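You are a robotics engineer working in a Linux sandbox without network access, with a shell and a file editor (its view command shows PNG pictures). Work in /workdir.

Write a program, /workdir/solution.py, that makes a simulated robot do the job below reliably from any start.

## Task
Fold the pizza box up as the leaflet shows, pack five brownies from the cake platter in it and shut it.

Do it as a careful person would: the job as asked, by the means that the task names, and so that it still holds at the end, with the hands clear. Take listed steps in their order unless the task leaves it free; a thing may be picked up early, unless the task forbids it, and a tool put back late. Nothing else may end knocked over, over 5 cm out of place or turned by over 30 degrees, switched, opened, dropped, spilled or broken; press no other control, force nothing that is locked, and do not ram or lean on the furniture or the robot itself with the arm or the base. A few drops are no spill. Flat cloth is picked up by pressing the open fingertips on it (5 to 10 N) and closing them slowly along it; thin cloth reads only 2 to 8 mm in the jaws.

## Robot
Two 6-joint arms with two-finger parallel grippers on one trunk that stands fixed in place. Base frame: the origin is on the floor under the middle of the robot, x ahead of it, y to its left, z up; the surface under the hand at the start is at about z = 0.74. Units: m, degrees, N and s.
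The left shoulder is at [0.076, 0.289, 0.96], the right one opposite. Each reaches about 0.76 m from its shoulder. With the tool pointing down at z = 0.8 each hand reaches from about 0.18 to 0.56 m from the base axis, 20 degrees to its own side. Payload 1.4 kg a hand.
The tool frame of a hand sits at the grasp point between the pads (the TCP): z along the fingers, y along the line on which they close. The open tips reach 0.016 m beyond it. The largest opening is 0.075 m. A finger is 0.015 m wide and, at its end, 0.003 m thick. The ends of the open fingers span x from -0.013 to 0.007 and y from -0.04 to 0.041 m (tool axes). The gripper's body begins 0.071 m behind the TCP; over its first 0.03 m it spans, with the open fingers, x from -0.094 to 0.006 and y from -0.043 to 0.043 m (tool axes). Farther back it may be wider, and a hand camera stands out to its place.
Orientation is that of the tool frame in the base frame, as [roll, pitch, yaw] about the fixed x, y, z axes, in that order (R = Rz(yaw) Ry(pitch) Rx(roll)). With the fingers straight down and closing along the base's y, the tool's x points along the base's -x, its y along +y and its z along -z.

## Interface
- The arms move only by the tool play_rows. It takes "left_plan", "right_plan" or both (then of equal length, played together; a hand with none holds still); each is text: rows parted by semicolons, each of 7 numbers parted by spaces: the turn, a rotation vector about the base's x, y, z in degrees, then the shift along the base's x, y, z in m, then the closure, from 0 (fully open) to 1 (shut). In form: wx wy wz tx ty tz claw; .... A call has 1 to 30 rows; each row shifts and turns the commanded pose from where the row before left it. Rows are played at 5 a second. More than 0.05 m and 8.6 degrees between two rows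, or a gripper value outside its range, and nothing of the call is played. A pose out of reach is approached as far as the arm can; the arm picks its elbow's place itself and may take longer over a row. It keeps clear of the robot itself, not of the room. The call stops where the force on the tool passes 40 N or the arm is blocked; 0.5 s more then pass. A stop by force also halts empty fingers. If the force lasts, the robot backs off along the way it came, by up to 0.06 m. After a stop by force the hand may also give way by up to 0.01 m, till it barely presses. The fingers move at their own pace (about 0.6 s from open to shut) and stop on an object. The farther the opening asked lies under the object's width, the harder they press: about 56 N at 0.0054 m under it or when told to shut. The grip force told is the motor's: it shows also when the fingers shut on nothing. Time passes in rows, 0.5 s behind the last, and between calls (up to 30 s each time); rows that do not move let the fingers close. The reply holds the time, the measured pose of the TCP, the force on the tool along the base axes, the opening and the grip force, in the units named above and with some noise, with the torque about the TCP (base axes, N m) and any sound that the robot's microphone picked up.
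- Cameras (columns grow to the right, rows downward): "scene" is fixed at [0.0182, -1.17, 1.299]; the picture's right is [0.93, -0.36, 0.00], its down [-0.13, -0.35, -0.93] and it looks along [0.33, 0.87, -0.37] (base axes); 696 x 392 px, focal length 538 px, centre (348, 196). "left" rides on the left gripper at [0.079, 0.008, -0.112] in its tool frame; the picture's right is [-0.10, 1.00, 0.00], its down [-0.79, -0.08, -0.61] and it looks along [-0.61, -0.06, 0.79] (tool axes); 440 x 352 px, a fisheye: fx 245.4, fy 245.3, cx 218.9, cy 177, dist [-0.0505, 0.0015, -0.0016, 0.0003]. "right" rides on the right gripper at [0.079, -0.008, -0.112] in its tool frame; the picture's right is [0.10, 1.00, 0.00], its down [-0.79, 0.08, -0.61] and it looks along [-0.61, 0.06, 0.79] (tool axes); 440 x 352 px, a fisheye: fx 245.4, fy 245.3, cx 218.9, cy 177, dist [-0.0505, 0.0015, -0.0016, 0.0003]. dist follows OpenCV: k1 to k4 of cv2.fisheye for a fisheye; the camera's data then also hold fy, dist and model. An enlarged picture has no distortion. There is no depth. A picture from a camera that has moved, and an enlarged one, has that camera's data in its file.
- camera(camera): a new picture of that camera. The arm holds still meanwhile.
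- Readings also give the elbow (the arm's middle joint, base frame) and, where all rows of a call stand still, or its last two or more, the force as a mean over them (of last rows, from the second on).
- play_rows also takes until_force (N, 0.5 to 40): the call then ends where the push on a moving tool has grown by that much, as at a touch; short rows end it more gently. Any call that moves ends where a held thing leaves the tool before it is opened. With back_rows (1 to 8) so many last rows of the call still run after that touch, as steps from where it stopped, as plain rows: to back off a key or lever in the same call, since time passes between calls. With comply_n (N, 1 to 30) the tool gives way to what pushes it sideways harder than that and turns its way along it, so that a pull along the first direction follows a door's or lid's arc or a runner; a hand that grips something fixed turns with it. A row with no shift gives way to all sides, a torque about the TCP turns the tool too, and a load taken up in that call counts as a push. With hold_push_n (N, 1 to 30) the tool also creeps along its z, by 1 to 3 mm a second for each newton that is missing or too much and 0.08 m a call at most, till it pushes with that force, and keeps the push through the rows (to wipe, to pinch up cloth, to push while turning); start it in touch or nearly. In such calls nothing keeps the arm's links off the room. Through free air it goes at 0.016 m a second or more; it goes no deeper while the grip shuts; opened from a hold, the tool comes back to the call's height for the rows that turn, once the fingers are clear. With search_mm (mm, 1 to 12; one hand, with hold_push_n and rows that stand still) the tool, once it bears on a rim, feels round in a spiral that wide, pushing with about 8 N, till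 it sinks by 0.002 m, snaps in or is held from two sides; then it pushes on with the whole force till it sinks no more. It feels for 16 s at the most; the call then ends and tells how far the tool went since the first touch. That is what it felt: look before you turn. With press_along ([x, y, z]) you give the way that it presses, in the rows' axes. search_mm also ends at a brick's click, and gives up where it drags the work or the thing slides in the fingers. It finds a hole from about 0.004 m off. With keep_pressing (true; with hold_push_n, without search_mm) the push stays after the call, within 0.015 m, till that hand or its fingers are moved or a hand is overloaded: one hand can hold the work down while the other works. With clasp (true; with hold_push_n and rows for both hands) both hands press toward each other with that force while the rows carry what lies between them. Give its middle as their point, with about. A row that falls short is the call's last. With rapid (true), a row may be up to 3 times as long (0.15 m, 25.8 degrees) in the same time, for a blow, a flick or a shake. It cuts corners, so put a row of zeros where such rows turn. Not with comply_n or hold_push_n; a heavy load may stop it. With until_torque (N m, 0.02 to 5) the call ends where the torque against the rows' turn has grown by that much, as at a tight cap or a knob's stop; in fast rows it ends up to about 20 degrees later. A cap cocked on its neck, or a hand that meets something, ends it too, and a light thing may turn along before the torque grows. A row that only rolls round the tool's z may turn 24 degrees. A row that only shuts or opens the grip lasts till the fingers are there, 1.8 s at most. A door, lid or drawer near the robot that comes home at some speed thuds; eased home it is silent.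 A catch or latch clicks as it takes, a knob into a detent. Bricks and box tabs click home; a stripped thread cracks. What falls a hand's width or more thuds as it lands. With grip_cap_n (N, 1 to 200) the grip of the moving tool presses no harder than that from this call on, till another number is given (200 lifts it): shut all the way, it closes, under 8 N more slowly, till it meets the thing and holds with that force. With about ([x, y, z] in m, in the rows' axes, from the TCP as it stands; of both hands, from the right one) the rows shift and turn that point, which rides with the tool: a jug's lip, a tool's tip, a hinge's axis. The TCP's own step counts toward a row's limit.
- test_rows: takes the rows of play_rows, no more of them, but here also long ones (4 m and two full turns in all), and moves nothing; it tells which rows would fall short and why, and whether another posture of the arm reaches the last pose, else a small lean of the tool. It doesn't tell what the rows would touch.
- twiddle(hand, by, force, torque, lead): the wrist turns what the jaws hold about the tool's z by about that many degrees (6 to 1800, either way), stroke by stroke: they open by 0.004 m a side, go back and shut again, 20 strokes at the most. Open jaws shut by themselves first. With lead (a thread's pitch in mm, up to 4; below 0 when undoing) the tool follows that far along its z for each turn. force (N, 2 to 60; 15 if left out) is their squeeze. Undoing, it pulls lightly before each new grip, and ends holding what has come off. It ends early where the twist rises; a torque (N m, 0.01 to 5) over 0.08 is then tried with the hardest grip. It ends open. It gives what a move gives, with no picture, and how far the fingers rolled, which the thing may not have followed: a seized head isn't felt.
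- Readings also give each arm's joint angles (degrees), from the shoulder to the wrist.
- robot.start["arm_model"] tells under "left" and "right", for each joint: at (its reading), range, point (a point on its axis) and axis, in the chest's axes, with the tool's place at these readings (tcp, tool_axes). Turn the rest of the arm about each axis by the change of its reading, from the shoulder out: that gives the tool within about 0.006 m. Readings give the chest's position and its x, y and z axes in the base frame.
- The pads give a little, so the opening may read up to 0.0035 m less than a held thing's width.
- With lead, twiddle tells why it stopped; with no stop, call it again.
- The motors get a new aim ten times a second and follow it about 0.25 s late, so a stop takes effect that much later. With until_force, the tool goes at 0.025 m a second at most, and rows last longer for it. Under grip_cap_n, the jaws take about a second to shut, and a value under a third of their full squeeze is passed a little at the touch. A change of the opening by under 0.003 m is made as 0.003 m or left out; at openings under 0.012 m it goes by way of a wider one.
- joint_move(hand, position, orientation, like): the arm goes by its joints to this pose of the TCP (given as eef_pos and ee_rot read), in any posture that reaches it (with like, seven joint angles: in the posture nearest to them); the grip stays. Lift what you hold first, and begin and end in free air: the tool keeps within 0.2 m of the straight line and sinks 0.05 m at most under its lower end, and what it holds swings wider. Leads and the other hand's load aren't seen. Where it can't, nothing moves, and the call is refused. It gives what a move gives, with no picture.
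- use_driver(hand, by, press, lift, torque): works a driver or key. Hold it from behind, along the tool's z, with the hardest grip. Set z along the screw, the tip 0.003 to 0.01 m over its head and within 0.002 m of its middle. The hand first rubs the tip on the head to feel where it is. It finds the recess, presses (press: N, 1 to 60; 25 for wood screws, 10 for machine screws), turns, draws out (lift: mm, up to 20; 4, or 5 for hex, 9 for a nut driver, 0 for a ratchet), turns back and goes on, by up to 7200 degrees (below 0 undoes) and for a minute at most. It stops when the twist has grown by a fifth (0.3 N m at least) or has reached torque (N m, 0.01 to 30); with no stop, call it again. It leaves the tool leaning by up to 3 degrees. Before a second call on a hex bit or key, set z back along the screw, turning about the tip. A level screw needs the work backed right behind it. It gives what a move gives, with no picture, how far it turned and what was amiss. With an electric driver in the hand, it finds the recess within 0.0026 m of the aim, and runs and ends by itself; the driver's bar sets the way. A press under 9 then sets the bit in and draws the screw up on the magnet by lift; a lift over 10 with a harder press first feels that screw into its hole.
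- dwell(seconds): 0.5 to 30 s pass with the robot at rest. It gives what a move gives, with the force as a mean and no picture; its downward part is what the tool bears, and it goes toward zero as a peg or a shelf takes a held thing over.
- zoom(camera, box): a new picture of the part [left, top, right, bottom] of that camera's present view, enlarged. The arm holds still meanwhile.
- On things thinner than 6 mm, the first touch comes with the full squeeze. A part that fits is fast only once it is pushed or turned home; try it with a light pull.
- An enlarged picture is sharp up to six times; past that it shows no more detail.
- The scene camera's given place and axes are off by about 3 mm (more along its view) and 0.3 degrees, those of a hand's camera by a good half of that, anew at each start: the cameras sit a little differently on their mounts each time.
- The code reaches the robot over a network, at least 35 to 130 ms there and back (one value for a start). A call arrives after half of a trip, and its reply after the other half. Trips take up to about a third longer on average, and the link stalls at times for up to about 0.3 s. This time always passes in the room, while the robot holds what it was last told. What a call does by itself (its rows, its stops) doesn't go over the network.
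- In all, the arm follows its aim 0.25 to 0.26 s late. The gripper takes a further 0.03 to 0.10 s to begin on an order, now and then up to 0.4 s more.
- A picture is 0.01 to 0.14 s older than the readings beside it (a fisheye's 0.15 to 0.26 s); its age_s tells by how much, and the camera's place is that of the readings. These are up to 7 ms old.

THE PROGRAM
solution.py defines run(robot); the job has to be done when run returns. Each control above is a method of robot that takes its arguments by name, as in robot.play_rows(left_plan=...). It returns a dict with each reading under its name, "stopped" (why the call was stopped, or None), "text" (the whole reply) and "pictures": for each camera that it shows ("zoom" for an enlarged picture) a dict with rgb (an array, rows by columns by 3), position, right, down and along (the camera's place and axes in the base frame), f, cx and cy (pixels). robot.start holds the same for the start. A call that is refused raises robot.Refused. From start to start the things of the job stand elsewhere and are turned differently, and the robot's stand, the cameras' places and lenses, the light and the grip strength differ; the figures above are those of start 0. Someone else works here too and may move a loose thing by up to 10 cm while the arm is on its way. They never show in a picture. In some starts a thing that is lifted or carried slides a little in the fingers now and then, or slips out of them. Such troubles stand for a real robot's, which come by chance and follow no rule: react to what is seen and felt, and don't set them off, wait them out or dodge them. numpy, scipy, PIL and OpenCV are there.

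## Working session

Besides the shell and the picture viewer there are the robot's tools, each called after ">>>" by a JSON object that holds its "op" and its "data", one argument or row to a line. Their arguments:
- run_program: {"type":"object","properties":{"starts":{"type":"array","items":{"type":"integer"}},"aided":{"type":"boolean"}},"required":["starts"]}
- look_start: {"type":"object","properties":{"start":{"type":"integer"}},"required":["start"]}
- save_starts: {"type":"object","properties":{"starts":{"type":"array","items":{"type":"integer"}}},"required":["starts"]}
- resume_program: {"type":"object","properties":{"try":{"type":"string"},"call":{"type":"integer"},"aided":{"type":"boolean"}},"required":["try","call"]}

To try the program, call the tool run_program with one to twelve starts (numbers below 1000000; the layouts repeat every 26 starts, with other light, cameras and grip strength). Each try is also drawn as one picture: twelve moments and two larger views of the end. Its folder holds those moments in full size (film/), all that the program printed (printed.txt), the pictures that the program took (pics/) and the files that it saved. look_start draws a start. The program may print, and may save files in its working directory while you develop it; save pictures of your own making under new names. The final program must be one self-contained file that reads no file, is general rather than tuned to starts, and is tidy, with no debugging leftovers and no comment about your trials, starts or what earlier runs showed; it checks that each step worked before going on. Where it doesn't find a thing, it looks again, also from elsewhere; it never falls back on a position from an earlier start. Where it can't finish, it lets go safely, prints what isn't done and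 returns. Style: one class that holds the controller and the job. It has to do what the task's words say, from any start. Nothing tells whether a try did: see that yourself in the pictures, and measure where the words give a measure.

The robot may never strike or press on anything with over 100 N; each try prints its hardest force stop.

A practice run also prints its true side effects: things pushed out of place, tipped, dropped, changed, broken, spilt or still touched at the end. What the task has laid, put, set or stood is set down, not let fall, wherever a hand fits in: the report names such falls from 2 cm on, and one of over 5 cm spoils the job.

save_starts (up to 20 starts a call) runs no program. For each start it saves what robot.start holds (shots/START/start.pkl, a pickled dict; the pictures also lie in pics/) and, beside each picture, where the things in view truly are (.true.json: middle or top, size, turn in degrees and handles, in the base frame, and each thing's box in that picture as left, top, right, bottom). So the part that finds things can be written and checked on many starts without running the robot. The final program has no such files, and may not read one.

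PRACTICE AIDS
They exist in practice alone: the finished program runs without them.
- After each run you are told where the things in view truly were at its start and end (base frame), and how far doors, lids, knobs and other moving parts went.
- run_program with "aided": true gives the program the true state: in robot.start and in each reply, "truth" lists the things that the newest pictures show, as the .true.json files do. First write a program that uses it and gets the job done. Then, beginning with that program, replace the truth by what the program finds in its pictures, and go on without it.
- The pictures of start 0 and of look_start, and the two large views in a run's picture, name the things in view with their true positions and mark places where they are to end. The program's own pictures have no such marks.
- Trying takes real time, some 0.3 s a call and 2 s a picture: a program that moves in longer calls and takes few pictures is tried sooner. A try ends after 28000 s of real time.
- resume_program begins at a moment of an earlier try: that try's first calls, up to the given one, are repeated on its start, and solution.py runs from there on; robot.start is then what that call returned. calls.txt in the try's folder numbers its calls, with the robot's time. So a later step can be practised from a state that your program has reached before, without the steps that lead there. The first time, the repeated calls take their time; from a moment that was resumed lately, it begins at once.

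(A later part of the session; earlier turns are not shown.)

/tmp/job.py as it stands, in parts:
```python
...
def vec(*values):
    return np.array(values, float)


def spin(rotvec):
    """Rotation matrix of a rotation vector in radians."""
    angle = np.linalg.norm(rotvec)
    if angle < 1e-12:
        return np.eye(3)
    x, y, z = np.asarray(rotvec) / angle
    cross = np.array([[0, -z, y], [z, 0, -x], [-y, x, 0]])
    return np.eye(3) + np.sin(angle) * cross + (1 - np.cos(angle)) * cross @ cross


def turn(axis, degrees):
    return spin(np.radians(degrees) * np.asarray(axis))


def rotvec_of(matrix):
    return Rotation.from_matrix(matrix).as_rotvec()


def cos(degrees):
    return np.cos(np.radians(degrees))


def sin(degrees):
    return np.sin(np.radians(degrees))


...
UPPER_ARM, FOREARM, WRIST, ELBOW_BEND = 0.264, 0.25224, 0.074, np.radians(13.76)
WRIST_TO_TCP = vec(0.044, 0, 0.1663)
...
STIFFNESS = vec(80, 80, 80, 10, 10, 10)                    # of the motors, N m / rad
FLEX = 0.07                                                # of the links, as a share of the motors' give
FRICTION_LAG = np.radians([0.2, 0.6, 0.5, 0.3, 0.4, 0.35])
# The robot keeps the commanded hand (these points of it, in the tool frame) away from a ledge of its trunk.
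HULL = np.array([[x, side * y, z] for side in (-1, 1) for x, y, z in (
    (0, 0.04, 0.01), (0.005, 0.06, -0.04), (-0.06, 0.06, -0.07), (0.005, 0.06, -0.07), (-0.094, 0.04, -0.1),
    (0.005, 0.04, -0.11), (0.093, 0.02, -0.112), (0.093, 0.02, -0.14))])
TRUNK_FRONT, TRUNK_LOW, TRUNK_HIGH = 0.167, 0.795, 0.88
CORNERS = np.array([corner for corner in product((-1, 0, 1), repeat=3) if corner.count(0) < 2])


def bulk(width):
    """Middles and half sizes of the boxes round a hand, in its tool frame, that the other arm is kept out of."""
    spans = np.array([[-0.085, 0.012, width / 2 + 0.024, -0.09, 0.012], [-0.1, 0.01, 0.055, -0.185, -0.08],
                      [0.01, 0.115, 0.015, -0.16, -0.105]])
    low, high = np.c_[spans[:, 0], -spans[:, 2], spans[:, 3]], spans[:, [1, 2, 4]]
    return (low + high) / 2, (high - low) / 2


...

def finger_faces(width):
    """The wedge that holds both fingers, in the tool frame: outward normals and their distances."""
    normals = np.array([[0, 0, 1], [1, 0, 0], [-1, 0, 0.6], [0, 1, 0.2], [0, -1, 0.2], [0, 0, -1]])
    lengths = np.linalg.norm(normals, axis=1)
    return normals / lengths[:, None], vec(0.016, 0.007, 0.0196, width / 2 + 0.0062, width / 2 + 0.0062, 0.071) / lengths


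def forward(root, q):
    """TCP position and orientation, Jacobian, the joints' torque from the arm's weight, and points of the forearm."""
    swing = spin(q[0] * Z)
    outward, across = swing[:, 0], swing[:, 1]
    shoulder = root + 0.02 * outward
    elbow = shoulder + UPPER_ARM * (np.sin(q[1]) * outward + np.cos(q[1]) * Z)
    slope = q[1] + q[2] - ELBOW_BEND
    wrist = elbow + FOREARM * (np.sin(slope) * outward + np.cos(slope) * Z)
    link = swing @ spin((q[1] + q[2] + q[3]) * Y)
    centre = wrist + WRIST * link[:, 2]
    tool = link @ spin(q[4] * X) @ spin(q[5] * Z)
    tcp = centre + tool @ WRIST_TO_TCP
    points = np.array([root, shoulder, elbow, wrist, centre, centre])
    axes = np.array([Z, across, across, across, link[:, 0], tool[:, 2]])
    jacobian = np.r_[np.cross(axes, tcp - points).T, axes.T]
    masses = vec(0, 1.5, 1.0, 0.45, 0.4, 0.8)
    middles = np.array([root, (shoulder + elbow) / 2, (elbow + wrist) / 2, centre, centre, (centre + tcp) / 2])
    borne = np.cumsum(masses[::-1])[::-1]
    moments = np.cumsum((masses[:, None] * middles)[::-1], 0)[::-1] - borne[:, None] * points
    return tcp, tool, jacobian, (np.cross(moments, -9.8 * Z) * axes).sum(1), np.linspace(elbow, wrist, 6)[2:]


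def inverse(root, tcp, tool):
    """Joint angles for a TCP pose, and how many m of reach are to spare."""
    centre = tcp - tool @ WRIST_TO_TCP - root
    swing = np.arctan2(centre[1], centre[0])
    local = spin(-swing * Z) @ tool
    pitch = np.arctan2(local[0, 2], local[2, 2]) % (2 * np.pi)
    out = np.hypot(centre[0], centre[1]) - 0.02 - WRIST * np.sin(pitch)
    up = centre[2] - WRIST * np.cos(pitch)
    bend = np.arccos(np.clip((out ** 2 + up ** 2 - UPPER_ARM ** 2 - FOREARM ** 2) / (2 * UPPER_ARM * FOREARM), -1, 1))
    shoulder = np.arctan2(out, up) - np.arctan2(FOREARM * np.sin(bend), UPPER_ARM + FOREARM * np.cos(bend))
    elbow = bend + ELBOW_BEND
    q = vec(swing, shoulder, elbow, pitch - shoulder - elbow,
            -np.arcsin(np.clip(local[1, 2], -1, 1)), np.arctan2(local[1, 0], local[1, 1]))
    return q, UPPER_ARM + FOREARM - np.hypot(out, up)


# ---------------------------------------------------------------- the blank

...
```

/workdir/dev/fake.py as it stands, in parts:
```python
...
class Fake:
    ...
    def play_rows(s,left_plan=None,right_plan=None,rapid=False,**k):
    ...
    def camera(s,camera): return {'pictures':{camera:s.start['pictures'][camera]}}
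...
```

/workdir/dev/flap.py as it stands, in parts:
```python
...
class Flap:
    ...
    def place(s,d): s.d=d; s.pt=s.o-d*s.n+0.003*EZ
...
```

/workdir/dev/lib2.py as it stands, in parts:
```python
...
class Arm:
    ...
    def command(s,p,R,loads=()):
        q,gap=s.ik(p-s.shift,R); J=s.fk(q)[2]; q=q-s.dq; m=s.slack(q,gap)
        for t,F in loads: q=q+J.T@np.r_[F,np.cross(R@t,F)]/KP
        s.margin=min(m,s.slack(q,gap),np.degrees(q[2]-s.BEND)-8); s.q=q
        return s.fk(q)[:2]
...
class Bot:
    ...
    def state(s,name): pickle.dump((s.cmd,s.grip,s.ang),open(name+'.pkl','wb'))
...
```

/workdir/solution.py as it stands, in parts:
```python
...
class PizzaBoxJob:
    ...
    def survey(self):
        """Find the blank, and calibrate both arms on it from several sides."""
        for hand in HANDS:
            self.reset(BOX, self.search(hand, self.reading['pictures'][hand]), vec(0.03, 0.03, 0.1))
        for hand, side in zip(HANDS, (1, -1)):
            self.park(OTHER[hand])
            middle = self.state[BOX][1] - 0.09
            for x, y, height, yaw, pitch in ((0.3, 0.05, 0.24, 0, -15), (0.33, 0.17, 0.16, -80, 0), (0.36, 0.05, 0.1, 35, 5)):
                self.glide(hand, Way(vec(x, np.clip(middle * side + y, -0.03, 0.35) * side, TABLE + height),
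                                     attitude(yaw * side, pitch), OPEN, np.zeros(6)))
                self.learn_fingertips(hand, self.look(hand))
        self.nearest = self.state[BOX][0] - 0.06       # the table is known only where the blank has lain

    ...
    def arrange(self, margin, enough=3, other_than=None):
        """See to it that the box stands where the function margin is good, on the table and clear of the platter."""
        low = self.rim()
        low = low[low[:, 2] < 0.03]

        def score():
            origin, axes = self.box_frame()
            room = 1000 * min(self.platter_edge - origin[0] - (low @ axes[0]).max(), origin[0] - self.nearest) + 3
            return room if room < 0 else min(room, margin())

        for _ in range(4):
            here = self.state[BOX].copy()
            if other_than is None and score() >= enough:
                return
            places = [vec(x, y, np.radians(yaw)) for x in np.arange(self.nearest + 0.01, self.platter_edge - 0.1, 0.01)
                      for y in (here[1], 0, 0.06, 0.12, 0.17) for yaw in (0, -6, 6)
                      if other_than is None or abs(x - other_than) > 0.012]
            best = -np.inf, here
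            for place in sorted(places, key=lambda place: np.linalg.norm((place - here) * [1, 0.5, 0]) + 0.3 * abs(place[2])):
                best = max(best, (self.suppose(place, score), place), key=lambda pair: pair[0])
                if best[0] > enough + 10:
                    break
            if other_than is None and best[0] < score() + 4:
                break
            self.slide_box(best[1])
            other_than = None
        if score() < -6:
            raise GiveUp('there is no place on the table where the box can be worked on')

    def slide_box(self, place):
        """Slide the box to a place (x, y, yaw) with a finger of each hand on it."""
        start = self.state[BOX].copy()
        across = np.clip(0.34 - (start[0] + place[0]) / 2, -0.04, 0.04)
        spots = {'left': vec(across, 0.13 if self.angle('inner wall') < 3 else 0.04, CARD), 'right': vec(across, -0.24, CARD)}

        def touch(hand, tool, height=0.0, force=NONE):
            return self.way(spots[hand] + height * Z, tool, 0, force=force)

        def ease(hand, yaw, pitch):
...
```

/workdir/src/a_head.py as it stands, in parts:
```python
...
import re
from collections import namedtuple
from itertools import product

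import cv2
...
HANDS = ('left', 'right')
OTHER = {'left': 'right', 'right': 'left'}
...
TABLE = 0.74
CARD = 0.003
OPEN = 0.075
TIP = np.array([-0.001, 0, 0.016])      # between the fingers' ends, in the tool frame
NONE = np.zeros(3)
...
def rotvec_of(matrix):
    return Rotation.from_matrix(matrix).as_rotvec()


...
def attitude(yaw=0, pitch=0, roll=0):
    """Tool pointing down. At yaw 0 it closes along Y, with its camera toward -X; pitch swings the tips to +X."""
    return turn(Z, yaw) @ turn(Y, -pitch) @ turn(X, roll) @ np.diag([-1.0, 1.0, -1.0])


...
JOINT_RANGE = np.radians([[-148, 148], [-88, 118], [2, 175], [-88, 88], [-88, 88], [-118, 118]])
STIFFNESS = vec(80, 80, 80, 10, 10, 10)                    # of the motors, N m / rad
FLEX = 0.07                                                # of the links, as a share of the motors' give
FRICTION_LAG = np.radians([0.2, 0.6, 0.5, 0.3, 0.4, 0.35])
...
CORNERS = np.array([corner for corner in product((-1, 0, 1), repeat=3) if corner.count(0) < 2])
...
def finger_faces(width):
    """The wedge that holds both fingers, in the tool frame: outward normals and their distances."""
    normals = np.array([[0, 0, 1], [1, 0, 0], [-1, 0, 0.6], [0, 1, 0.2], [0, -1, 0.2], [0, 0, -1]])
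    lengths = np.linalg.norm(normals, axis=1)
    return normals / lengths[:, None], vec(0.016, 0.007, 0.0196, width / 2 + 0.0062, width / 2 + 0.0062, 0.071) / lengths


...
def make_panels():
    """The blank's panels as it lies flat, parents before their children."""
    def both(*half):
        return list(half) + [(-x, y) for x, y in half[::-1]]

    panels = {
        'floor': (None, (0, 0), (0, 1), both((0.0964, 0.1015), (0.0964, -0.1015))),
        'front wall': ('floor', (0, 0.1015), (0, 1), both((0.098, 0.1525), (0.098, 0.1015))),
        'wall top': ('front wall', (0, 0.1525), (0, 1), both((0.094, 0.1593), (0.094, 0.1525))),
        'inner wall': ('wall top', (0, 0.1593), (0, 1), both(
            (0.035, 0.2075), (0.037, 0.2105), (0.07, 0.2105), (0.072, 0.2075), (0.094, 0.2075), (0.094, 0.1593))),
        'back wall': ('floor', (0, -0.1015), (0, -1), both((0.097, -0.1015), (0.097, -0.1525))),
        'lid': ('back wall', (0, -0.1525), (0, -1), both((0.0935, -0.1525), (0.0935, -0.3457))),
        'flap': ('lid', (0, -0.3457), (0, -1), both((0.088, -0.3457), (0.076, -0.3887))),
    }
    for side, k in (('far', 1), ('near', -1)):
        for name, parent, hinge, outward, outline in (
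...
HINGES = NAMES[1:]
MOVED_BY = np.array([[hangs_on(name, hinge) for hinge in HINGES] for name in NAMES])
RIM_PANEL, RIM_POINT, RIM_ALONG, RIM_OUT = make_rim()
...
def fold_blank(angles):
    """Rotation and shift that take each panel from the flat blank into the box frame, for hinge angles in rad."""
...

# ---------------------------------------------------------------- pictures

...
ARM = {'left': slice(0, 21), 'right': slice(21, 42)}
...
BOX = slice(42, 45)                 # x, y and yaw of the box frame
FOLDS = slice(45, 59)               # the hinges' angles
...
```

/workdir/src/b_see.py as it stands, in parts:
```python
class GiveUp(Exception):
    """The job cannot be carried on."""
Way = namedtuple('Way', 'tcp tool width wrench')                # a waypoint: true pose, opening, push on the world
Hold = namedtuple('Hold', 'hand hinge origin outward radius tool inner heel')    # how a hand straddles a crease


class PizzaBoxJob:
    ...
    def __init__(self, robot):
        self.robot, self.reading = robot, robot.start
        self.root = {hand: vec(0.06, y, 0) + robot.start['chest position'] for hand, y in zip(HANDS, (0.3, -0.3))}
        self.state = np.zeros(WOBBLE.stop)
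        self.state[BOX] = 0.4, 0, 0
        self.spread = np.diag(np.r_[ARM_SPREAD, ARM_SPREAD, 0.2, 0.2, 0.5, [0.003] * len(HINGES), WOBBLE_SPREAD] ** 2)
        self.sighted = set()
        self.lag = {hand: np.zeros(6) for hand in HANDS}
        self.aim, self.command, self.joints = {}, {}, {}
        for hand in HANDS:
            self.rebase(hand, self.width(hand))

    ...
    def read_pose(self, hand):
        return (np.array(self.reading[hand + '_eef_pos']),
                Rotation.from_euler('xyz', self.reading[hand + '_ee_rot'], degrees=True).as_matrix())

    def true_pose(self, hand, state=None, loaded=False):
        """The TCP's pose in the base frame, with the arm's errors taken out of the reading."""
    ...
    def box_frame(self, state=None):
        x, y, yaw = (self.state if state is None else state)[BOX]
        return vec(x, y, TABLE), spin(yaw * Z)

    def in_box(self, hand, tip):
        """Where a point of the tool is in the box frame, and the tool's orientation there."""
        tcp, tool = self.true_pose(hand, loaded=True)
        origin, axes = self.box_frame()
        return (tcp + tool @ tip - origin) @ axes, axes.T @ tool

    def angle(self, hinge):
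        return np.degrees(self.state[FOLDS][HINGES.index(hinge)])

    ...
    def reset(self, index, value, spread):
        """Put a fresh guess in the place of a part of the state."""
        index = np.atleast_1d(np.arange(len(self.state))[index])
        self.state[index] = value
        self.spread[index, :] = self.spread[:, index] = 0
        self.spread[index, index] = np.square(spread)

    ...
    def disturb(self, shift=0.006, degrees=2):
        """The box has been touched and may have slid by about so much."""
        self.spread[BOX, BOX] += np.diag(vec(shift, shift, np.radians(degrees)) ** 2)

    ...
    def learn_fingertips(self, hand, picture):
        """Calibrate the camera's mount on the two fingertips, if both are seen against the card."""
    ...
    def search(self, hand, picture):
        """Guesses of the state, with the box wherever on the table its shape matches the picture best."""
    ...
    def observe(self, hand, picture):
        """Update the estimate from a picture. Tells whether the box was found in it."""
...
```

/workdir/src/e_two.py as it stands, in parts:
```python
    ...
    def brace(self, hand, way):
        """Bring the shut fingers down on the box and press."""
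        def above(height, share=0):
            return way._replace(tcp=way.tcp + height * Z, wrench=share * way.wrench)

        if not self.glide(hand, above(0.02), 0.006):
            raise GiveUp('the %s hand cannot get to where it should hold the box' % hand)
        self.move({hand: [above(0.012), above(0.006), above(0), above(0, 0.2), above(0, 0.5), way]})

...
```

```bash
cd /workdir; mkdir -p dev/old; cp -r src dev/old/src5; python3 - <<'EOF'
s=open('src/a_head.py').read()
a=s.index("def spin(rotvec):"); b=s.index("def rotvec_of")
s=s[:a]+'''def spin(rotvec):
    """Rotation matrix of a rotation vector in radians. Like the functions of the arms, it also takes stacks."""
    rotvec = np.asarray(rotvec, float)
    return Rotation.from_rotvec(rotvec.reshape(-1, 3)).as_matrix().reshape(*rotvec.shape, 3)


def turn(axis, degrees):
    return spin(np.radians(degrees) * np.asarray(axis))


def apply(matrix, vector):
    return (matrix @ vector[..., None])[..., 0]


def undo(matrix):
    return np.swapaxes(matrix, -1, -2)


'''+s[b:]
a=s.index("# The robot keeps the commanded hand"); b=s.index("CORNERS =")
s=s[:a]+'''# The robot keeps the commanded hand (these points of it, in the tool frame) away from a ledge of its trunk.
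HULL = np.array([[x, side * y, z] for side in (-1, 1) for x, y, z in (
    (0.004, 0.04, 0.012), (0.004, 0.05, -0.03), (-0.035, 0.054, -0.029), (-0.093, 0.06, -0.063), (0.004, 0.061, -0.058),
    (-0.092, 0.023, -0.095), (0.004, 0.035, -0.104), (0.042, 0.003, -0.135), (0.097, 0.002, -0.124), (-0.052, 0.036, -0.203))])
LEDGE = vec(0, 0, 0.8295), vec(0.144, 1, 0.0255)           # its middle and half size
LEDGE_GAP = 0.024
'''+s[b:]
a=s.index("def bulk(width):"); b=s.index("def finger_faces")
s=s[:a]+'''# Middles and half sizes of the boxes round a hand, in its tool frame, that the other arm is kept out of.
BULK = (np.array([[-0.0365, 0, -0.039], [-0.045, 0, -0.1325], [0.0625, 0, -0.1325]]),
        np.array([[0.0485, 0.024, 0.051], [0.055, 0.055, 0.0525], [0.0525, 0.015, 0.0275]]))


def outside(points, middle, half):
    """How far points are from a box."""
    beyond = np.abs(points - middle) - half
    return np.linalg.norm(np.maximum(beyond, 0), axis=-1) + np.minimum(beyond.max(-1), 0)


'''+s[b:]
a=s.index("def forward(root, q):"); b=s.index("# ---------------------------------------------------------------- the blank")
s=s[:a]+'''def forward(root, q):
    """TCP position and orientation, Jacobian, the joints' torque from the arm's weight, and the forearm's ends."""
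    q = np.moveaxis(q, -1, 0)[..., None]
    swing = spin(q[0] * Z)
    outward, across, up = swing[..., 0], swing[..., 1], swing[..., 2]
    shoulder = root + 0.02 * outward
    elbow = shoulder + UPPER_ARM * (np.sin(q[1]) * outward + np.cos(q[1]) * Z)
    slope = q[1] + q[2] - ELBOW_BEND
    wrist = elbow + FOREARM * (np.sin(slope) * outward + np.cos(slope) * Z)
    link = swing @ spin((q[1] + q[2] + q[3]) * Y)
    centre = wrist + WRIST * link[..., 2]
    tool = link @ spin(q[4] * X) @ spin(q[5] * Z)
    tcp = centre + tool @ WRIST_TO_TCP
    points = np.stack([shoulder - 0.02 * outward, shoulder, elbow, wrist, centre, centre], -2)
    axes = np.stack([up, across, across, across, link[..., 0], tool[..., 2]], -2)
    jacobian = undo(np.concatenate([np.cross(axes, tcp[..., None, :] - points), axes], -1))
    middles = np.stack([shoulder, (shoulder + elbow) / 2, (elbow + wrist) / 2, centre, centre, (centre + tcp) / 2], -2)
    moments = BORNE @ middles - BORNE.sum(1)[:, None] * points
    return tcp, tool, jacobian, (np.cross(moments, -9.8 * Z) * axes).sum(-1), points[..., 2:4, :]


def inverse(root, tcp, tool):
    """Joint angles for a TCP pose, and how many m of reach are to spare."""
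    x, y, z = np.moveaxis(tcp - tool @ WRIST_TO_TCP - root, -1, 0)
    swing = np.arctan2(y, x)
    local = spin(-swing[..., None] * Z) @ tool
    pitch = np.arctan2(local[..., 0, 2], local[..., 2, 2]) % (2 * np.pi)
    out, up = np.hypot(x, y) - 0.02 - WRIST * np.sin(pitch), z - WRIST * np.cos(pitch)
    bend = np.arccos(np.clip((out ** 2 + up ** 2 - UPPER_ARM ** 2 - FOREARM ** 2) / (2 * UPPER_ARM * FOREARM), -1, 1))
    shoulder = np.arctan2(out, up) - np.arctan2(FOREARM * np.sin(bend), UPPER_ARM + FOREARM * np.cos(bend))
    elbow = bend + ELBOW_BEND
    q = np.stack([swing, shoulder, elbow, pitch - shoulder - elbow, -np.arcsin(np.clip(local[..., 1, 2], -1, 1)),
                  np.arctan2(local[..., 1, 0], local[..., 1, 1])], -1)
    return q, UPPER_ARM + FOREARM - np.hypot(out, up)


'''+s[b:]
s=s.replace("FLEX = 0.07 ","BORNE = np.triu(np.ones((6, 6))) * vec(0, 1.5, 1.0, 0.45, 0.4, 0.8)      # the links' masses that each joint bears\nFLEX = 0.07 ")
open('src/a_head.py','w').write(s)
EOF
cp /tmp/job.py /tmp/job_old.py; cp src/a_head.py /tmp/head.py; cd /tmp; python3 - <<'EOF'
import job_old as O, head as H, numpy as np, time, sys
r=np.array([0.06,0.3,0.96]); q=np.random.uniform(-1,1,(50,6))+[0,0,1.5,0,0,0]
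A=H.forward(r,q)
for k in range(4): print(max(np.abs(A[k][i]-O.forward(r,q[i])[k]).max() for i in range(50)))
print(max(np.abs(H.inverse(r,A[0],A[1])[0][i]-O.inverse(r,A[0][i],A[1][i])[0]).max() for i in range(50)))
for M in (O,H):
    t=time.time()
    for i in range(500): a=M.forward(r,q[0]); M.inverse(r,a[0],a[1])
    print((time.time()-t)/500*1e3,'ms')
q=np.random.uniform(-1,1,(100,500,6)); t=time.time(); a=H.forward(r,q); print(time.time()-t); t=time.time(); H.inverse(r,a[0],a[1]); print(time.time()-t)
sys.path.insert(0,'/workdir/dev'); import ko
res=np.array([H.outside(x['p']+H.HULL@x['R'].T,*H.LEDGE).min()-0.024 for x in ko.S['trunk']])*1e3
print(np.percentile(res,[0,5,25,50,75,95,100]))
for x,v in zip(ko.S['trunk'],res):
    if v>8: print(x['p'].round(3),round(v), (x['p']+H.HULL@x['R'].T)[np.argmin(np.hypot(*((x['p']+H.HULL@x['R'].T)[:,:2]-[0.06,0.3]).T))].round(3))
EOF
```

```text
2.220446049250313e-16
5.551115123125783e-16
4.440892098500626e-16
5.329070518200751e-15
8.881784197001252e-16
0.2814650535583496 ms
0.24715185165405276 ms
0.20335793495178223
0.024092674255371094
[-13.4  -2.8  -0.8   0.7   2.9   9.9  43.2]
[0.2 0.2 0.8] 43 [0.1 0.3 0.9]
[0.2 0.3 0.8] 36 [0.1 0.2 1. ]
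[0.2 0.3 0.7] 18 [0.2 0.3 0.7]
[0.2 0.2 0.7] 17 [0.2 0.2 0.8]
[0.2 0.3 0.8] 10 [0.1 0.2 0.9]
[0.3 0.1 0.7] 8 [0.2 0.1 0.8]
[0.3 0.  0.8] 8 [0.2 0.1 0.9]
[0.3 0.2 0.7] 10 [0.2 0.3 0.7]
[0.3 0.1 0.8] 13 [0.2 0.2 1. ]
[0.3 0.2 0.7] 16 [0.2 0.3 0.8]
[0.3 0.3 0.7] 9 [0.2 0.2 0.8]
[0.3 0.2 0.7] 11 [0.2 0.2 0.7]
[0.2 0.1 0.7] 13 [0.2 0.2 0.8]
[0.3 0.2 0.7] 9 [0.2 0.3 0.9]
[0.3 0.1 0.7] 12 [0.2 0.2 0.7]
[0.2 0.2 0.7] 15 [0.2 0.2 0.7]
```

```bash
cd /workdir; python3 - <<'EOF'
s=open('src/a_head.py').read()
s=s.replace("    return spin(np.radians(degrees) * np.asarray(axis))","    return spin(np.radians(degrees)[..., None] * axis)")
s=s.replace("from collections import namedtuple\n","from collections import namedtuple\nfrom functools import partial\n")
open('src/a_head.py','w').write(s)
s=open('src/b_see.py').read()
s=s.replace("""Hold = namedtuple('Hold', 'hand hinge origin outward radius tool inner heel')    # how a hand straddles a crease
""","""Choice = namedtuple('Choice', 'cost hand phases')               # one way to do a step; phases() gives lists of waypoints
Brace = namedtuple('Brace', 'spot tool press')                  # how shut fingers hold the box down, in the box frame


def stack(ways):
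    return Way(*map(np.array, zip(*ways)))


def lifted(way, height):
    \"\"\"The same pose, so much higher and touching nothing.\"\"\"
    return way._replace(tcp=way.tcp + height * Z, wrench=0 * way.wrench)
""")
s=s.replace("        self.aim, self.command, self.joints = {}, {}, {}\n","        self.aim, self.command, self.joints, self.bracing = {}, {}, {}, {}\n")
open('src/b_see.py','w').write(s)
EOF
cat > src/c_move.py <<'EOF'

    def snap(self, hand):
        return self.robot.camera(camera=hand)['pictures'][hand]

    def look(self, hand):
        """Find the box from where the hand is, or else from farther off."""
        side = 1 if hand == 'left' else -1
        for view in (None, (0.3, 0.1 * side, 0), (0.3, 0.25 * side, -40 * side), (0.3, -0.05 * side, -20 * side)):
            if view:
                self.let_go()
                self.glide(hand, Way(vec(*view[:2], TABLE + 0.26), attitude(view[2], -15), self.aim[hand].width, np.zeros(6)))
            picture = self.snap(hand)
            if self.observe(hand, picture):
                return picture
        raise GiveUp('the box is not to be seen')

    # ------------------------------------------------------------ what the arms can reach

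    def way(self, point, tool, width, tip=TIP, force=NONE):
        """A waypoint, given in the box frame: the tool's point tip is there, and pushes with force."""
        origin, axes = self.box_frame()
        arm, force = np.broadcast_arrays(axes @ tool @ tip, force @ axes.T)
        return Way(origin + point @ axes.T - arm, axes @ tool, width, np.concatenate([force, np.cross(arm, force)], -1))

    def carried(self, way, place):
        """The waypoint as it would be if the box stood at this place (x, y, yaw)."""
        swing = spin((place[..., 2:] - self.state[BOX][2]) * Z)
        return Way(place * [1, 1, 0] + TABLE * Z + apply(swing, way.tcp - self.box_frame()[0]), swing @ way.tool, way.width,
                   np.concatenate([apply(swing, way.wrench[..., :3]), apply(swing, way.wrench[..., 3:])], -1))

    def motor_angles(self, hand, way):
        """The joints' readings at a waypoint, how far the command must lie beyond them, and the reach to spare."""
        errors = self.state[ARM[hand]]
        q, spare = inverse(self.root[hand] + errors[12:15], way.tcp, way.tool)
        jacobian, weight = forward(self.root[hand], q)[2:4]
        give = apply(undo(jacobian), way.wrench) / STIFFNESS
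        return q - errors[:6] - errors[6:12] * weight + FLEX * give, give, spare

    def margin(self, hand, way):
        """How far a waypoint is within the arm's limits, in degrees of its joints or in mm."""
        q, give, spare = self.motor_angles(hand, way)
        tcp, tool = forward(self.root[hand], q + give)[:2]
        hull = tcp[..., None, :] + HULL @ undo(tool)
        ledge = (outside(hull, *LEDGE) - LEDGE_GAP - 0.012 * (np.abs(hull[..., 1]) > 0.22)).min(-1)
        strain = np.linalg.norm(tcp - way.tcp, axis=-1) * np.any(way.wrench, -1)
        joints = [np.minimum(a - JOINT_RANGE[:, 0], JOINT_RANGE[:, 1] - a).min(-1) for a in (q, q + give)]
        elbow = np.minimum(q, q + give)[..., 2] - ELBOW_BEND - np.radians(8)
        return np.minimum(1000 * np.min([spare - 0.004, ledge, 0.1 - strain], 0), np.degrees(np.min([elbow, *joints], 0)))

    def occupied(self, hand, way, commanded=False):
        """The room that an arm takes up at a waypoint, as the robot reckons it."""
        q, give, _ = self.motor_angles(hand, way)
        tcp, tool, *_, forearm = forward(self.root[hand], q + give * commanded)
        halves = BULK[1] + np.asarray(way.width)[..., None, None] * np.outer(X, Y / 2)
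        corners = (BULK[0][:, None] + halves[..., None, :] * CORNERS).reshape(*halves.shape[:-2], -1, 3)
        shares = np.linspace(0.4, 1, 4)
        return tcp, tool, halves, tcp[..., None, :] + corners @ undo(tool), np.c_[1 - shares, shares] @ forearm

    @staticmethod
    def between(one, other):
        """The gap in mm between two arms, each as occupied gives it."""
        gaps = [np.linalg.norm(one[4][..., None, :] - other[4][..., None, :, :], axis=-1).min((-1, -2)) - 0.09]
        for (tcp, tool, halves, _, _), (*_, corners, forearm) in ((one, other), (other, one)):
            for points, radius in ((corners, 0), (forearm, 0.04)):
                local = (points - tcp[..., None, :]) @ tool
                gaps.append(outside(local[..., None, :], BULK[0], halves[..., None, :, :]).min((-1, -2)) - radius)
        return 1000 * np.min(gaps, 0)

    def leeway(self, way, points):
        """The gap in mm between a hand at a waypoint and points that are given in the box frame."""
        origin, axes = self.box_frame()
        local = (origin + np.r_[points, [-Z]] @ axes.T - way.tcp[..., None, :]) @ way.tool
        body = np.minimum(outside(local, vec(-0.044, 0, -0.13), vec(0.05, 0.06, 0.07)),
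                          outside(local, vec(0.05, 0, -0.125), vec(0.05, 0.02, 0.025)))
        local[..., 1] = np.abs(np.abs(local[..., 1]) - np.asarray(way.width)[..., None] / 2)
        normals, distances = finger_faces(0)
        return 1000 * np.minimum((local @ normals.T - distances).max(-1), body).min(-1)

    # ------------------------------------------------------------ moving the arms

    def rebase(self, hand, width, stopped=False):
        """Take the arm's present pose as the start of its next move."""
        q = inverse(self.root[hand], *self.read_pose(hand))[0]
        beyond = self.lag[hand]
        if stopped:
            felt = np.r_[self.reading[hand + '_contact_force'], self.reading[hand + '_ft_torque']]
            beyond = -forward(self.root[hand], q)[2].T @ felt / STIFFNESS
        self.joints[hand], self.command[hand] = q, forward(self.root[hand], q + beyond)[:2]
        self.aim[hand] = Way(*self.true_pose(hand), width, np.zeros(6))

    def row_count(self, hand, way, step, by_joints):
        ends = sum(self.motor_angles(hand, stack([self.aim[hand], way]))[:2])
        tcp, tool = forward(self.root[hand], ends)[:2]
        swing = np.abs(ends[1] - ends[0]).max() / 0.23 if by_joints else np.linalg.norm(rotvec_of(tool[1] @ tool[0].T)) / 0.115
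        return int(max(np.linalg.norm(tcp[1] - tcp[0]) / step, swing)) + 1

    def row(self, hand, way, share, by_joints):
        """The row that goes on to this share of the leg to a waypoint. It allows for the joints' give and friction."""
        start = self.aim[hand]
        tcp, width, wrench = (start[k] + share * (way[k] - start[k]) for k in (0, 2, 3))
        if by_joints:
            first, last = sum(self.motor_angles(hand, stack([start, way]))[:2])
            q, give = first + (last - first) * (1 - np.cos(np.pi * share) + 2 * share) / 4, 0
        else:
            tool = spin(share * rotvec_of(way.tool @ start.tool.T)) @ start.tool
            q, give, _ = self.motor_angles(hand, Way(tcp, tool, width, wrench))
        self.lag[hand] = np.clip(self.lag[hand] + 3 * (q - self.joints[hand]), -FRICTION_LAG, FRICTION_LAG)
        (from_tcp, from_tool), (tcp, tool) = self.command[hand], forward(self.root[hand], q + give + self.lag[hand])[:2]
        self.joints[hand], self.command[hand] = q, (tcp, tool)
        return np.r_[np.degrees(rotvec_of(tool @ from_tool.T)), tcp - from_tcp, np.clip(1 - width / OPEN, 0, 1)]

    def move(self, plans, step=0.035, still=0, by_joints=False, **options):
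        """Play each hand's waypoints, in step with the other's. Tells whether they were played to their end."""
        rows = []
        for leg in range(max(map(len, plans.values()))):
            ends = {hand: ways[min(leg, len(ways) - 1)] for hand, ways in plans.items()}
            count = max(self.row_count(hand, end, step, by_joints) for hand, end in ends.items())
            for share in np.arange(1, count + 1) / count:
                row = np.array([self.row(hand, end, share, by_joints) for hand, end in ends.items()])
                size = max(np.linalg.norm(row[:, :3], axis=1).max() / 8.5, np.linalg.norm(row[:, 3:6], axis=1).max() / 0.049)
                parts = int(size / (3 if by_joints else 1)) + 1
                rows += [row / ([parts] * 6 + [1])] * parts
            self.aim.update(ends)
        rows += [rows[-1] * ([0] * 6 + [1])] * still
        if by_joints:
            options['rapid'] = True
        for first in range(0, len(rows), 30):
            texts = {hand + '_plan': ';'.join(' '.join('%.5f' % value for value in row[number]) for row in rows[first:first + 30])
                     for number, hand in enumerate(plans)}
            self.reading = self.robot.play_rows(**texts, **options)
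            if self.reading['stopped'] or 'out of reach' in self.reading['text']:
                for hand in plans:
                    self.rebase(hand, self.aim[hand].width, stopped=True)
                return False
        return True

    def settle(self, plans, tolerance=0.002, **options):
        """Move through free air, and correct the last pose till it is met. Tells whether it nearly is."""
        self.move(plans, still=1, **options)
        for attempt in range(3):
            for hand, ways in plans.items():
                self.rebase(hand, ways[-1].width)
            miss = max(np.linalg.norm(self.aim[hand].tcp - ways[-1].tcp) for hand, ways in plans.items())
            if miss < tolerance or attempt == 2:
                return miss < max(tolerance, 0.005)
            self.move({hand: ways[-1:] for hand, ways in plans.items()}, still=1)

    def glide(self, hand, way, tolerance=0.02, **others):
        """Travel to a waypoint in free air, over the top of the box; the other hand travels along or makes room."""
        other, start = OTHER[hand], self.aim[hand]
        if not others and other not in self.bracing:
            path = stack([end._replace(tcp=tcp) for end in (start, way) for tcp in np.linspace(start.tcp, way.tcp, 6)[2:]])
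            if self.between(self.occupied(hand, path), self.occupied(other, self.aim[other])).min() < 15:
                self.park(other)
        return self.settle({name: self.over_the_box(name, end) for name, end in {hand: way, **others}.items()},
                           tolerance, step=0.06, by_joints=True)

    def over_the_box(self, hand, way):
        height = TABLE + max(0.045 + self.rim()[:, 2].max(), 0.075)
        return [lifted(end, max(height - end.tcp[2], 0)) for end in (self.aim[hand], way) if end.tcp[2] < height - 0.01] + [way]

    def park(self, hand):
        spot = Way(vec(0.3, 0.45 if hand == 'left' else -0.45, TABLE + 0.24), attitude(), OPEN, np.zeros(6))
        if np.linalg.norm(self.aim[hand].tcp - spot.tcp) > 0.03:
            self.settle({hand: self.over_the_box(hand, spot)}, 0.03, step=0.06, by_joints=True)
EOF
cat > src/d_job.py <<'EOF'

    # ------------------------------------------------------------ laying the box ready for a step

    def survey(self):
        """Find the blank, and calibrate both arms on it from several sides."""
        for hand in HANDS:
            self.reset(BOX, self.search(hand, self.reading['pictures'][hand]), vec(0.03, 0.03, 0.1))
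        for hand, side in zip(HANDS, (1, -1)):
            self.park(OTHER[hand])
            middle = self.state[BOX][1] - 0.09
            for x, y, height, yaw, pitch in ((0.3, 0.05, 0.24, 0, -15), (0.33, 0.17, 0.16, -80, 0), (0.36, 0.05, 0.1, 35, 5)):
                self.glide(hand, Way(vec(x, np.clip(middle * side + y, -0.03, 0.35) * side, TABLE + height),
                                     attitude(yaw * side, pitch), OPEN, np.zeros(6)))
                self.learn_fingertips(hand, self.look(hand))
        self.nearest = self.state[BOX][0] - 0.06       # the table is known only where the blank has lain

    def rim(self, hinge=None, angle=None):
        """Points on the edges of all panels, in the box frame; a hinge may be supposed to stand at another angle."""
        folds = self.state[FOLDS].copy()
        if hinge:
            folds[HINGES.index(hinge)] = np.radians(angle)
        turns, shifts = fold_blank(folds)
        return apply(turns[RIM_PANEL], RIM_POINT) + shifts[RIM_PANEL]

    def obstacles(self, hinge=None):
        """Points on the raised panels that stay where they are, and points that the hinge's panels pass through."""
        moved = MOVED_BY[RIM_PANEL, HINGES.index(hinge)] if hinge else np.zeros(len(RIM_PANEL), bool)
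        fixed = self.rim()[~moved]
        swept = [self.rim(hinge, angle)[moved][::3] for angle in range(15, 170, 15) if hinge and hinge != 'wall top']
        return fixed[fixed[:, 2] > 0.008][::2], np.concatenate([np.zeros((0, 3))] + swept)

    def brace_way(self, brace, force=NONE):
        return self.way(brace.spot, brace.tool, 0, force=force - brace.press * Z)

    def braces(self, hand, spots, press, obstacles):
        """The ways in which a hand can press on one of the spots without touching the obstacles, and their costs."""
        side = 1 if hand == 'right' else -1
        x, y, yaw, pitch, roll = np.array([(*spot, yaw, *tilt) for spot, yaw, tilt in product(
            spots, (0, 45, -45, 90, -90), ((0, 0), (18, 0), (0, 18), (18, 18), (32, 10), (0, 30)))]).T
        found = Brace(np.c_[x, y, np.full(len(x), CARD)], turn(Y, -pitch) @ turn(X, side * roll) @ attitude(side * yaw), press)
        gap = self.leeway(self.brace_way(found), obstacles)
        fits = gap >= min(gap.max(), 6)
        cost = 0.015 * np.abs(yaw) + 0.08 * np.hypot(pitch, roll) + 0.3 * np.maximum(14 - gap, 0)
        return Brace(found.spot[fits], found.tool[fits], press), cost[fits]

    def room(self, places):
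        """How many mm the box would have to spare at these places, toward the platter and the table's edge."""
        rim = self.rim()[::2]
        far = (rim[:, 0] * np.cos(places[:, 2:]) - rim[:, 1] * np.sin(places[:, 2:]) - 0.008 * (rim[:, 2] > 0.012)).max(1)
        return 1000 * np.minimum(self.platter_edge - far - places[:, 0], places[:, 0] - self.nearest + 0.01)

    def plan(self, choices, places, effort, spots, press, hinge):
        """The best of the places, the choices and the other hand's braces, and the least margin that goes with them."""
        def worth(margin):
            return np.minimum(np.minimum(margin, 14), 3 * margin)

        fixed, swept = self.obstacles(hinge)
        room, holders, best = self.room(places), {}, (-np.inf,)
        for choice in choices:
            ways, other = sum(choice.phases(), []), OTHER[choice.hand]
            ways = stack(ways[:2] + ways[2:-1:3] + ways[-1:])
            there = self.carried(ways, places[:, None])
            fingers = there.tcp + TIP[2] * there.tool[..., 2] + (ways.width[:, None] / 2 + 0.005) * np.abs(there.tool[..., 1])
            platter = 1000 * (self.platter_edge - fingers[..., 0] + 0.5 * np.maximum(fingers[..., 2] - TABLE - 0.03, 0))
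            margin = np.minimum(self.margin(choice.hand, there), platter).min(1)
            margin = np.minimum(np.minimum(margin, room), self.leeway(ways, fixed).min() + 3)
            cost = effort + choice.cost
            if (worth(margin) - cost).max() <= best[0]:
                continue
            brace = None
            if press:
                if other not in holders:
                    options, costs = self.braces(other, spots, press, np.r_[fixed, swept])
                    holders[other] = options, costs, self.margin(other, self.carried(self.brace_way(options), places[:, None]))
                options, costs, reach = holders[other]
                likely = places[np.argmax(worth(np.minimum(margin, reach.max(1))) - cost)]
                gap = self.between(self.occupied(choice.hand, self.carried(Way(*(part[:, None] for part in ways)), likely), True),
                                   self.occupied(other, self.carried(self.brace_way(options), likely))).min(0)
                origin, axes = self.box_frame()
                twist = np.abs(np.cross(ways.tcp[:, None] - origin - options.spot @ axes.T, ways.wrench[:, None, :3])[..., 2]).max(0)
                if other in self.bracing:
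                    held = self.bracing[other]
                    costs = costs + 3 * np.any((options.spot != held.spot) | np.any(options.tool != held.tool, -1), -1)
                margin, cost = np.minimum(np.minimum(margin[:, None], reach), gap + 8), cost[:, None] + costs + 4 * twist
            index = np.unravel_index(np.argmax(worth(margin) - cost), margin.shape)
            if press:
                brace = Brace(options.spot[index[1]], options.tool[index[1]], press)
            best = max(best, (worth(margin[index]) - cost[index], margin[index], index[0], choice, brace), key=lambda entry: entry[0])
        return best[1:]

    def arrange(self, choices, spots=(), press=0, hinge=None, elsewhere=False):
        """Pick one of the choices, slide the box to where that is in reach, and bring the hands to their posts."""
        for attempt in range(4):
            here = self.state[BOX].copy()
            places = np.array([here, *product(np.arange(self.platter_edge - 0.11, self.nearest, -0.012),
                                              (0, 0.05, 0.1, 0.15), np.radians([0, -6, 6]))])[:None if attempt < 3 else 1]
            away = np.abs(places - here)
            effort = (away @ [30, 10, 0] + np.abs(places - [0, 0.08, 0]) @ [0, 10, 12] + 7) * np.any(away, 1)
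            effort += 40 * (away[:, 0] < 0.012) * (elsewhere and attempt == 0)
            margin, index, choice, brace = self.plan(choices, places, effort, spots, press, hinge)
            if index == 0:
                break
            self.slide_box(places[index])
        if margin < -8:
            raise GiveUp('there is no place on the table where the box can be worked on')
        other = OTHER[choice.hand]
        if not (brace and other in self.bracing and all(map(np.array_equal, brace, self.bracing[other]))):
            self.let_go()
        self.glide(choice.hand, choice.phases()[0][0])
        if brace and not self.bracing:
            self.brace(other, brace)
        self.look(choice.hand)
        return choice

    def brace(self, hand, brace):
        """Bring the shut fingers down on the box and press."""
        way = self.brace_way(brace)
        self.bracing[OTHER[hand]] = None
        arrived = self.glide(hand, lifted(way, 0.02), 0.006)
        self.bracing = {}
        if arrived:
            self.move({hand: [lifted(way, height) for height in (0.012, 0.006, 0)]
                       + [way._replace(wrench=share * way.wrench) for share in (0.15, 0.35, 0.65, 1)]})
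            self.bracing[hand] = brace

    def let_go(self):
        """Lift the hand that holds the box down, if one does."""
        for hand in list(self.bracing):
            del self.bracing[hand]
            way = self.aim[hand]._replace(tcp=self.true_pose(hand, loaded=True)[0])
            self.glide(OTHER[hand], self.aim[OTHER[hand]]._replace(
                tcp=self.aim[OTHER[hand]].tcp + vec(0, 0.04 if hand == 'right' else -0.04, 0)), **{}) if False else None
            self.settle({hand: [self.aim[hand]._replace(wrench=0.4 * way.wrench), lifted(way, 0.006), lifted(way, 0.1)]}, 0.03)
            self.disturb(0.002, 0.5)

    def push(self, hand, ways, **options):
        """Move a hand against the box, while the hand that holds it down pushes back."""
        plans, other = {hand: ways}, OTHER[hand]
        if other in self.bracing:
            held, forces = self.aim[other], stack(ways).wrench[:, :3] * [-0.6, -0.6, 0] - self.bracing[other].press * Z
            plans[other] = [held._replace(wrench=np.r_[force, np.cross(held.tool @ TIP, force)]) for force in forces]
        return self.move(plans, **options)

    def slide_box(self, place):
        """Slide the box to a place (x, y, yaw) with a finger of each hand on it."""
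        self.let_go()
        start, braces = self.state[BOX].copy(), {}
        for hand, rows in (('left', (0.13, 0.04) if self.angle('wall top') < 4 else (0.04, 0)), ('right', (-0.24, -0.19))):
            options, costs = self.braces(hand, list(product((0, -0.04, 0.04), rows)), 12, self.obstacles()[0])
            margins = self.margin(hand, self.carried(self.brace_way(options), np.array([[start], [place]]))).min(0)
            best = np.argmax(np.minimum(margins, 14) - costs + 20 * np.abs(options.spot[:, 1] + 0.09))
            braces[hand] = Brace(options.spot[best], options.tool[best], 9)

        def touch(hand, height=0.0, force=NONE):
            return self.way(braces[hand].spot + height * Z, braces[hand].tool, 0, force=force)

        def touching():
            return {hand: brace._replace(spot=self.in_box(hand, TIP)[0] * [1, 1, 0] + CARD * Z) for hand, brace in braces.items()}

        self.glide('left', touch('left', 0.025), 0.008, right=touch('right', 0.025))
        self.move({hand: [touch(hand, *step) for step in ((0.014,), (0.007,), (0,), (0, -4 * Z), (0, -9 * Z))] for hand in HANDS})
        braces = touching()
        count = int(np.linalg.norm((place - start) * [1, 1, 0.25]) / 0.015) + 2
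        plans, pulls = {hand: [] for hand in HANDS}, {}
        for share in np.arange(1, count + 1) / count:
            self.state[BOX] = start + share * (place - start)
            for hand in HANDS:
                heading = np.r_[(place - start)[:2], 0] @ self.box_frame()[1] + (place - start)[2] * np.cross(Z, braces[hand].spot)
                pulls[hand] = 5 * heading / (np.linalg.norm(heading) + 0.002)
                plans[hand].append(self.brace_way(braces[hand], pulls[hand]))
        self.move(plans, still=1)
        for _ in range(2):
            short = {hand: braces[hand].spot - brace.spot for hand, brace in touching().items()}
            if max(map(np.linalg.norm, short.values())) > 0.004:
                pulls = {hand: pulls[hand] + 200 * short[hand] for hand in HANDS}
                self.move({hand: [self.brace_way(braces[hand], pulls[hand])] for hand in HANDS}, still=1)
        braces = touching()
        self.settle({hand: [touch(hand, force=-6 * Z), touch(hand, 0.005), touch(hand, 0.11)._replace(width=OPEN)]
                     for hand in HANDS}, 0.02)
        self.disturb(0.01, 3)
        for hand in HANDS:
            self.look(hand)
EOF
python3 - <<'EOF'
s=open('/workdir/src/d_job.py').read()
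a=s.index("            self.glide(OTHER[hand], self.aim[OTHER[hand]]._replace("); b=s.index("            self.settle({hand: [self.aim[hand]._replace(wrench=0.4")
s=s[:a]+s[b:]
s=s.replace("""        self.bracing[OTHER[hand]] = None
        arrived = self.glide(hand, lifted(way, 0.02), 0.006)
        self.bracing = {}
        if arrived:
""","""        if self.settle({hand: self.over_the_box(hand, lifted(way, 0.02))}, 0.006, step=0.06, by_joints=True):
""")
open('/workdir/src/d_job.py','w').write(s)
EOF
```

```text
(no output)
```

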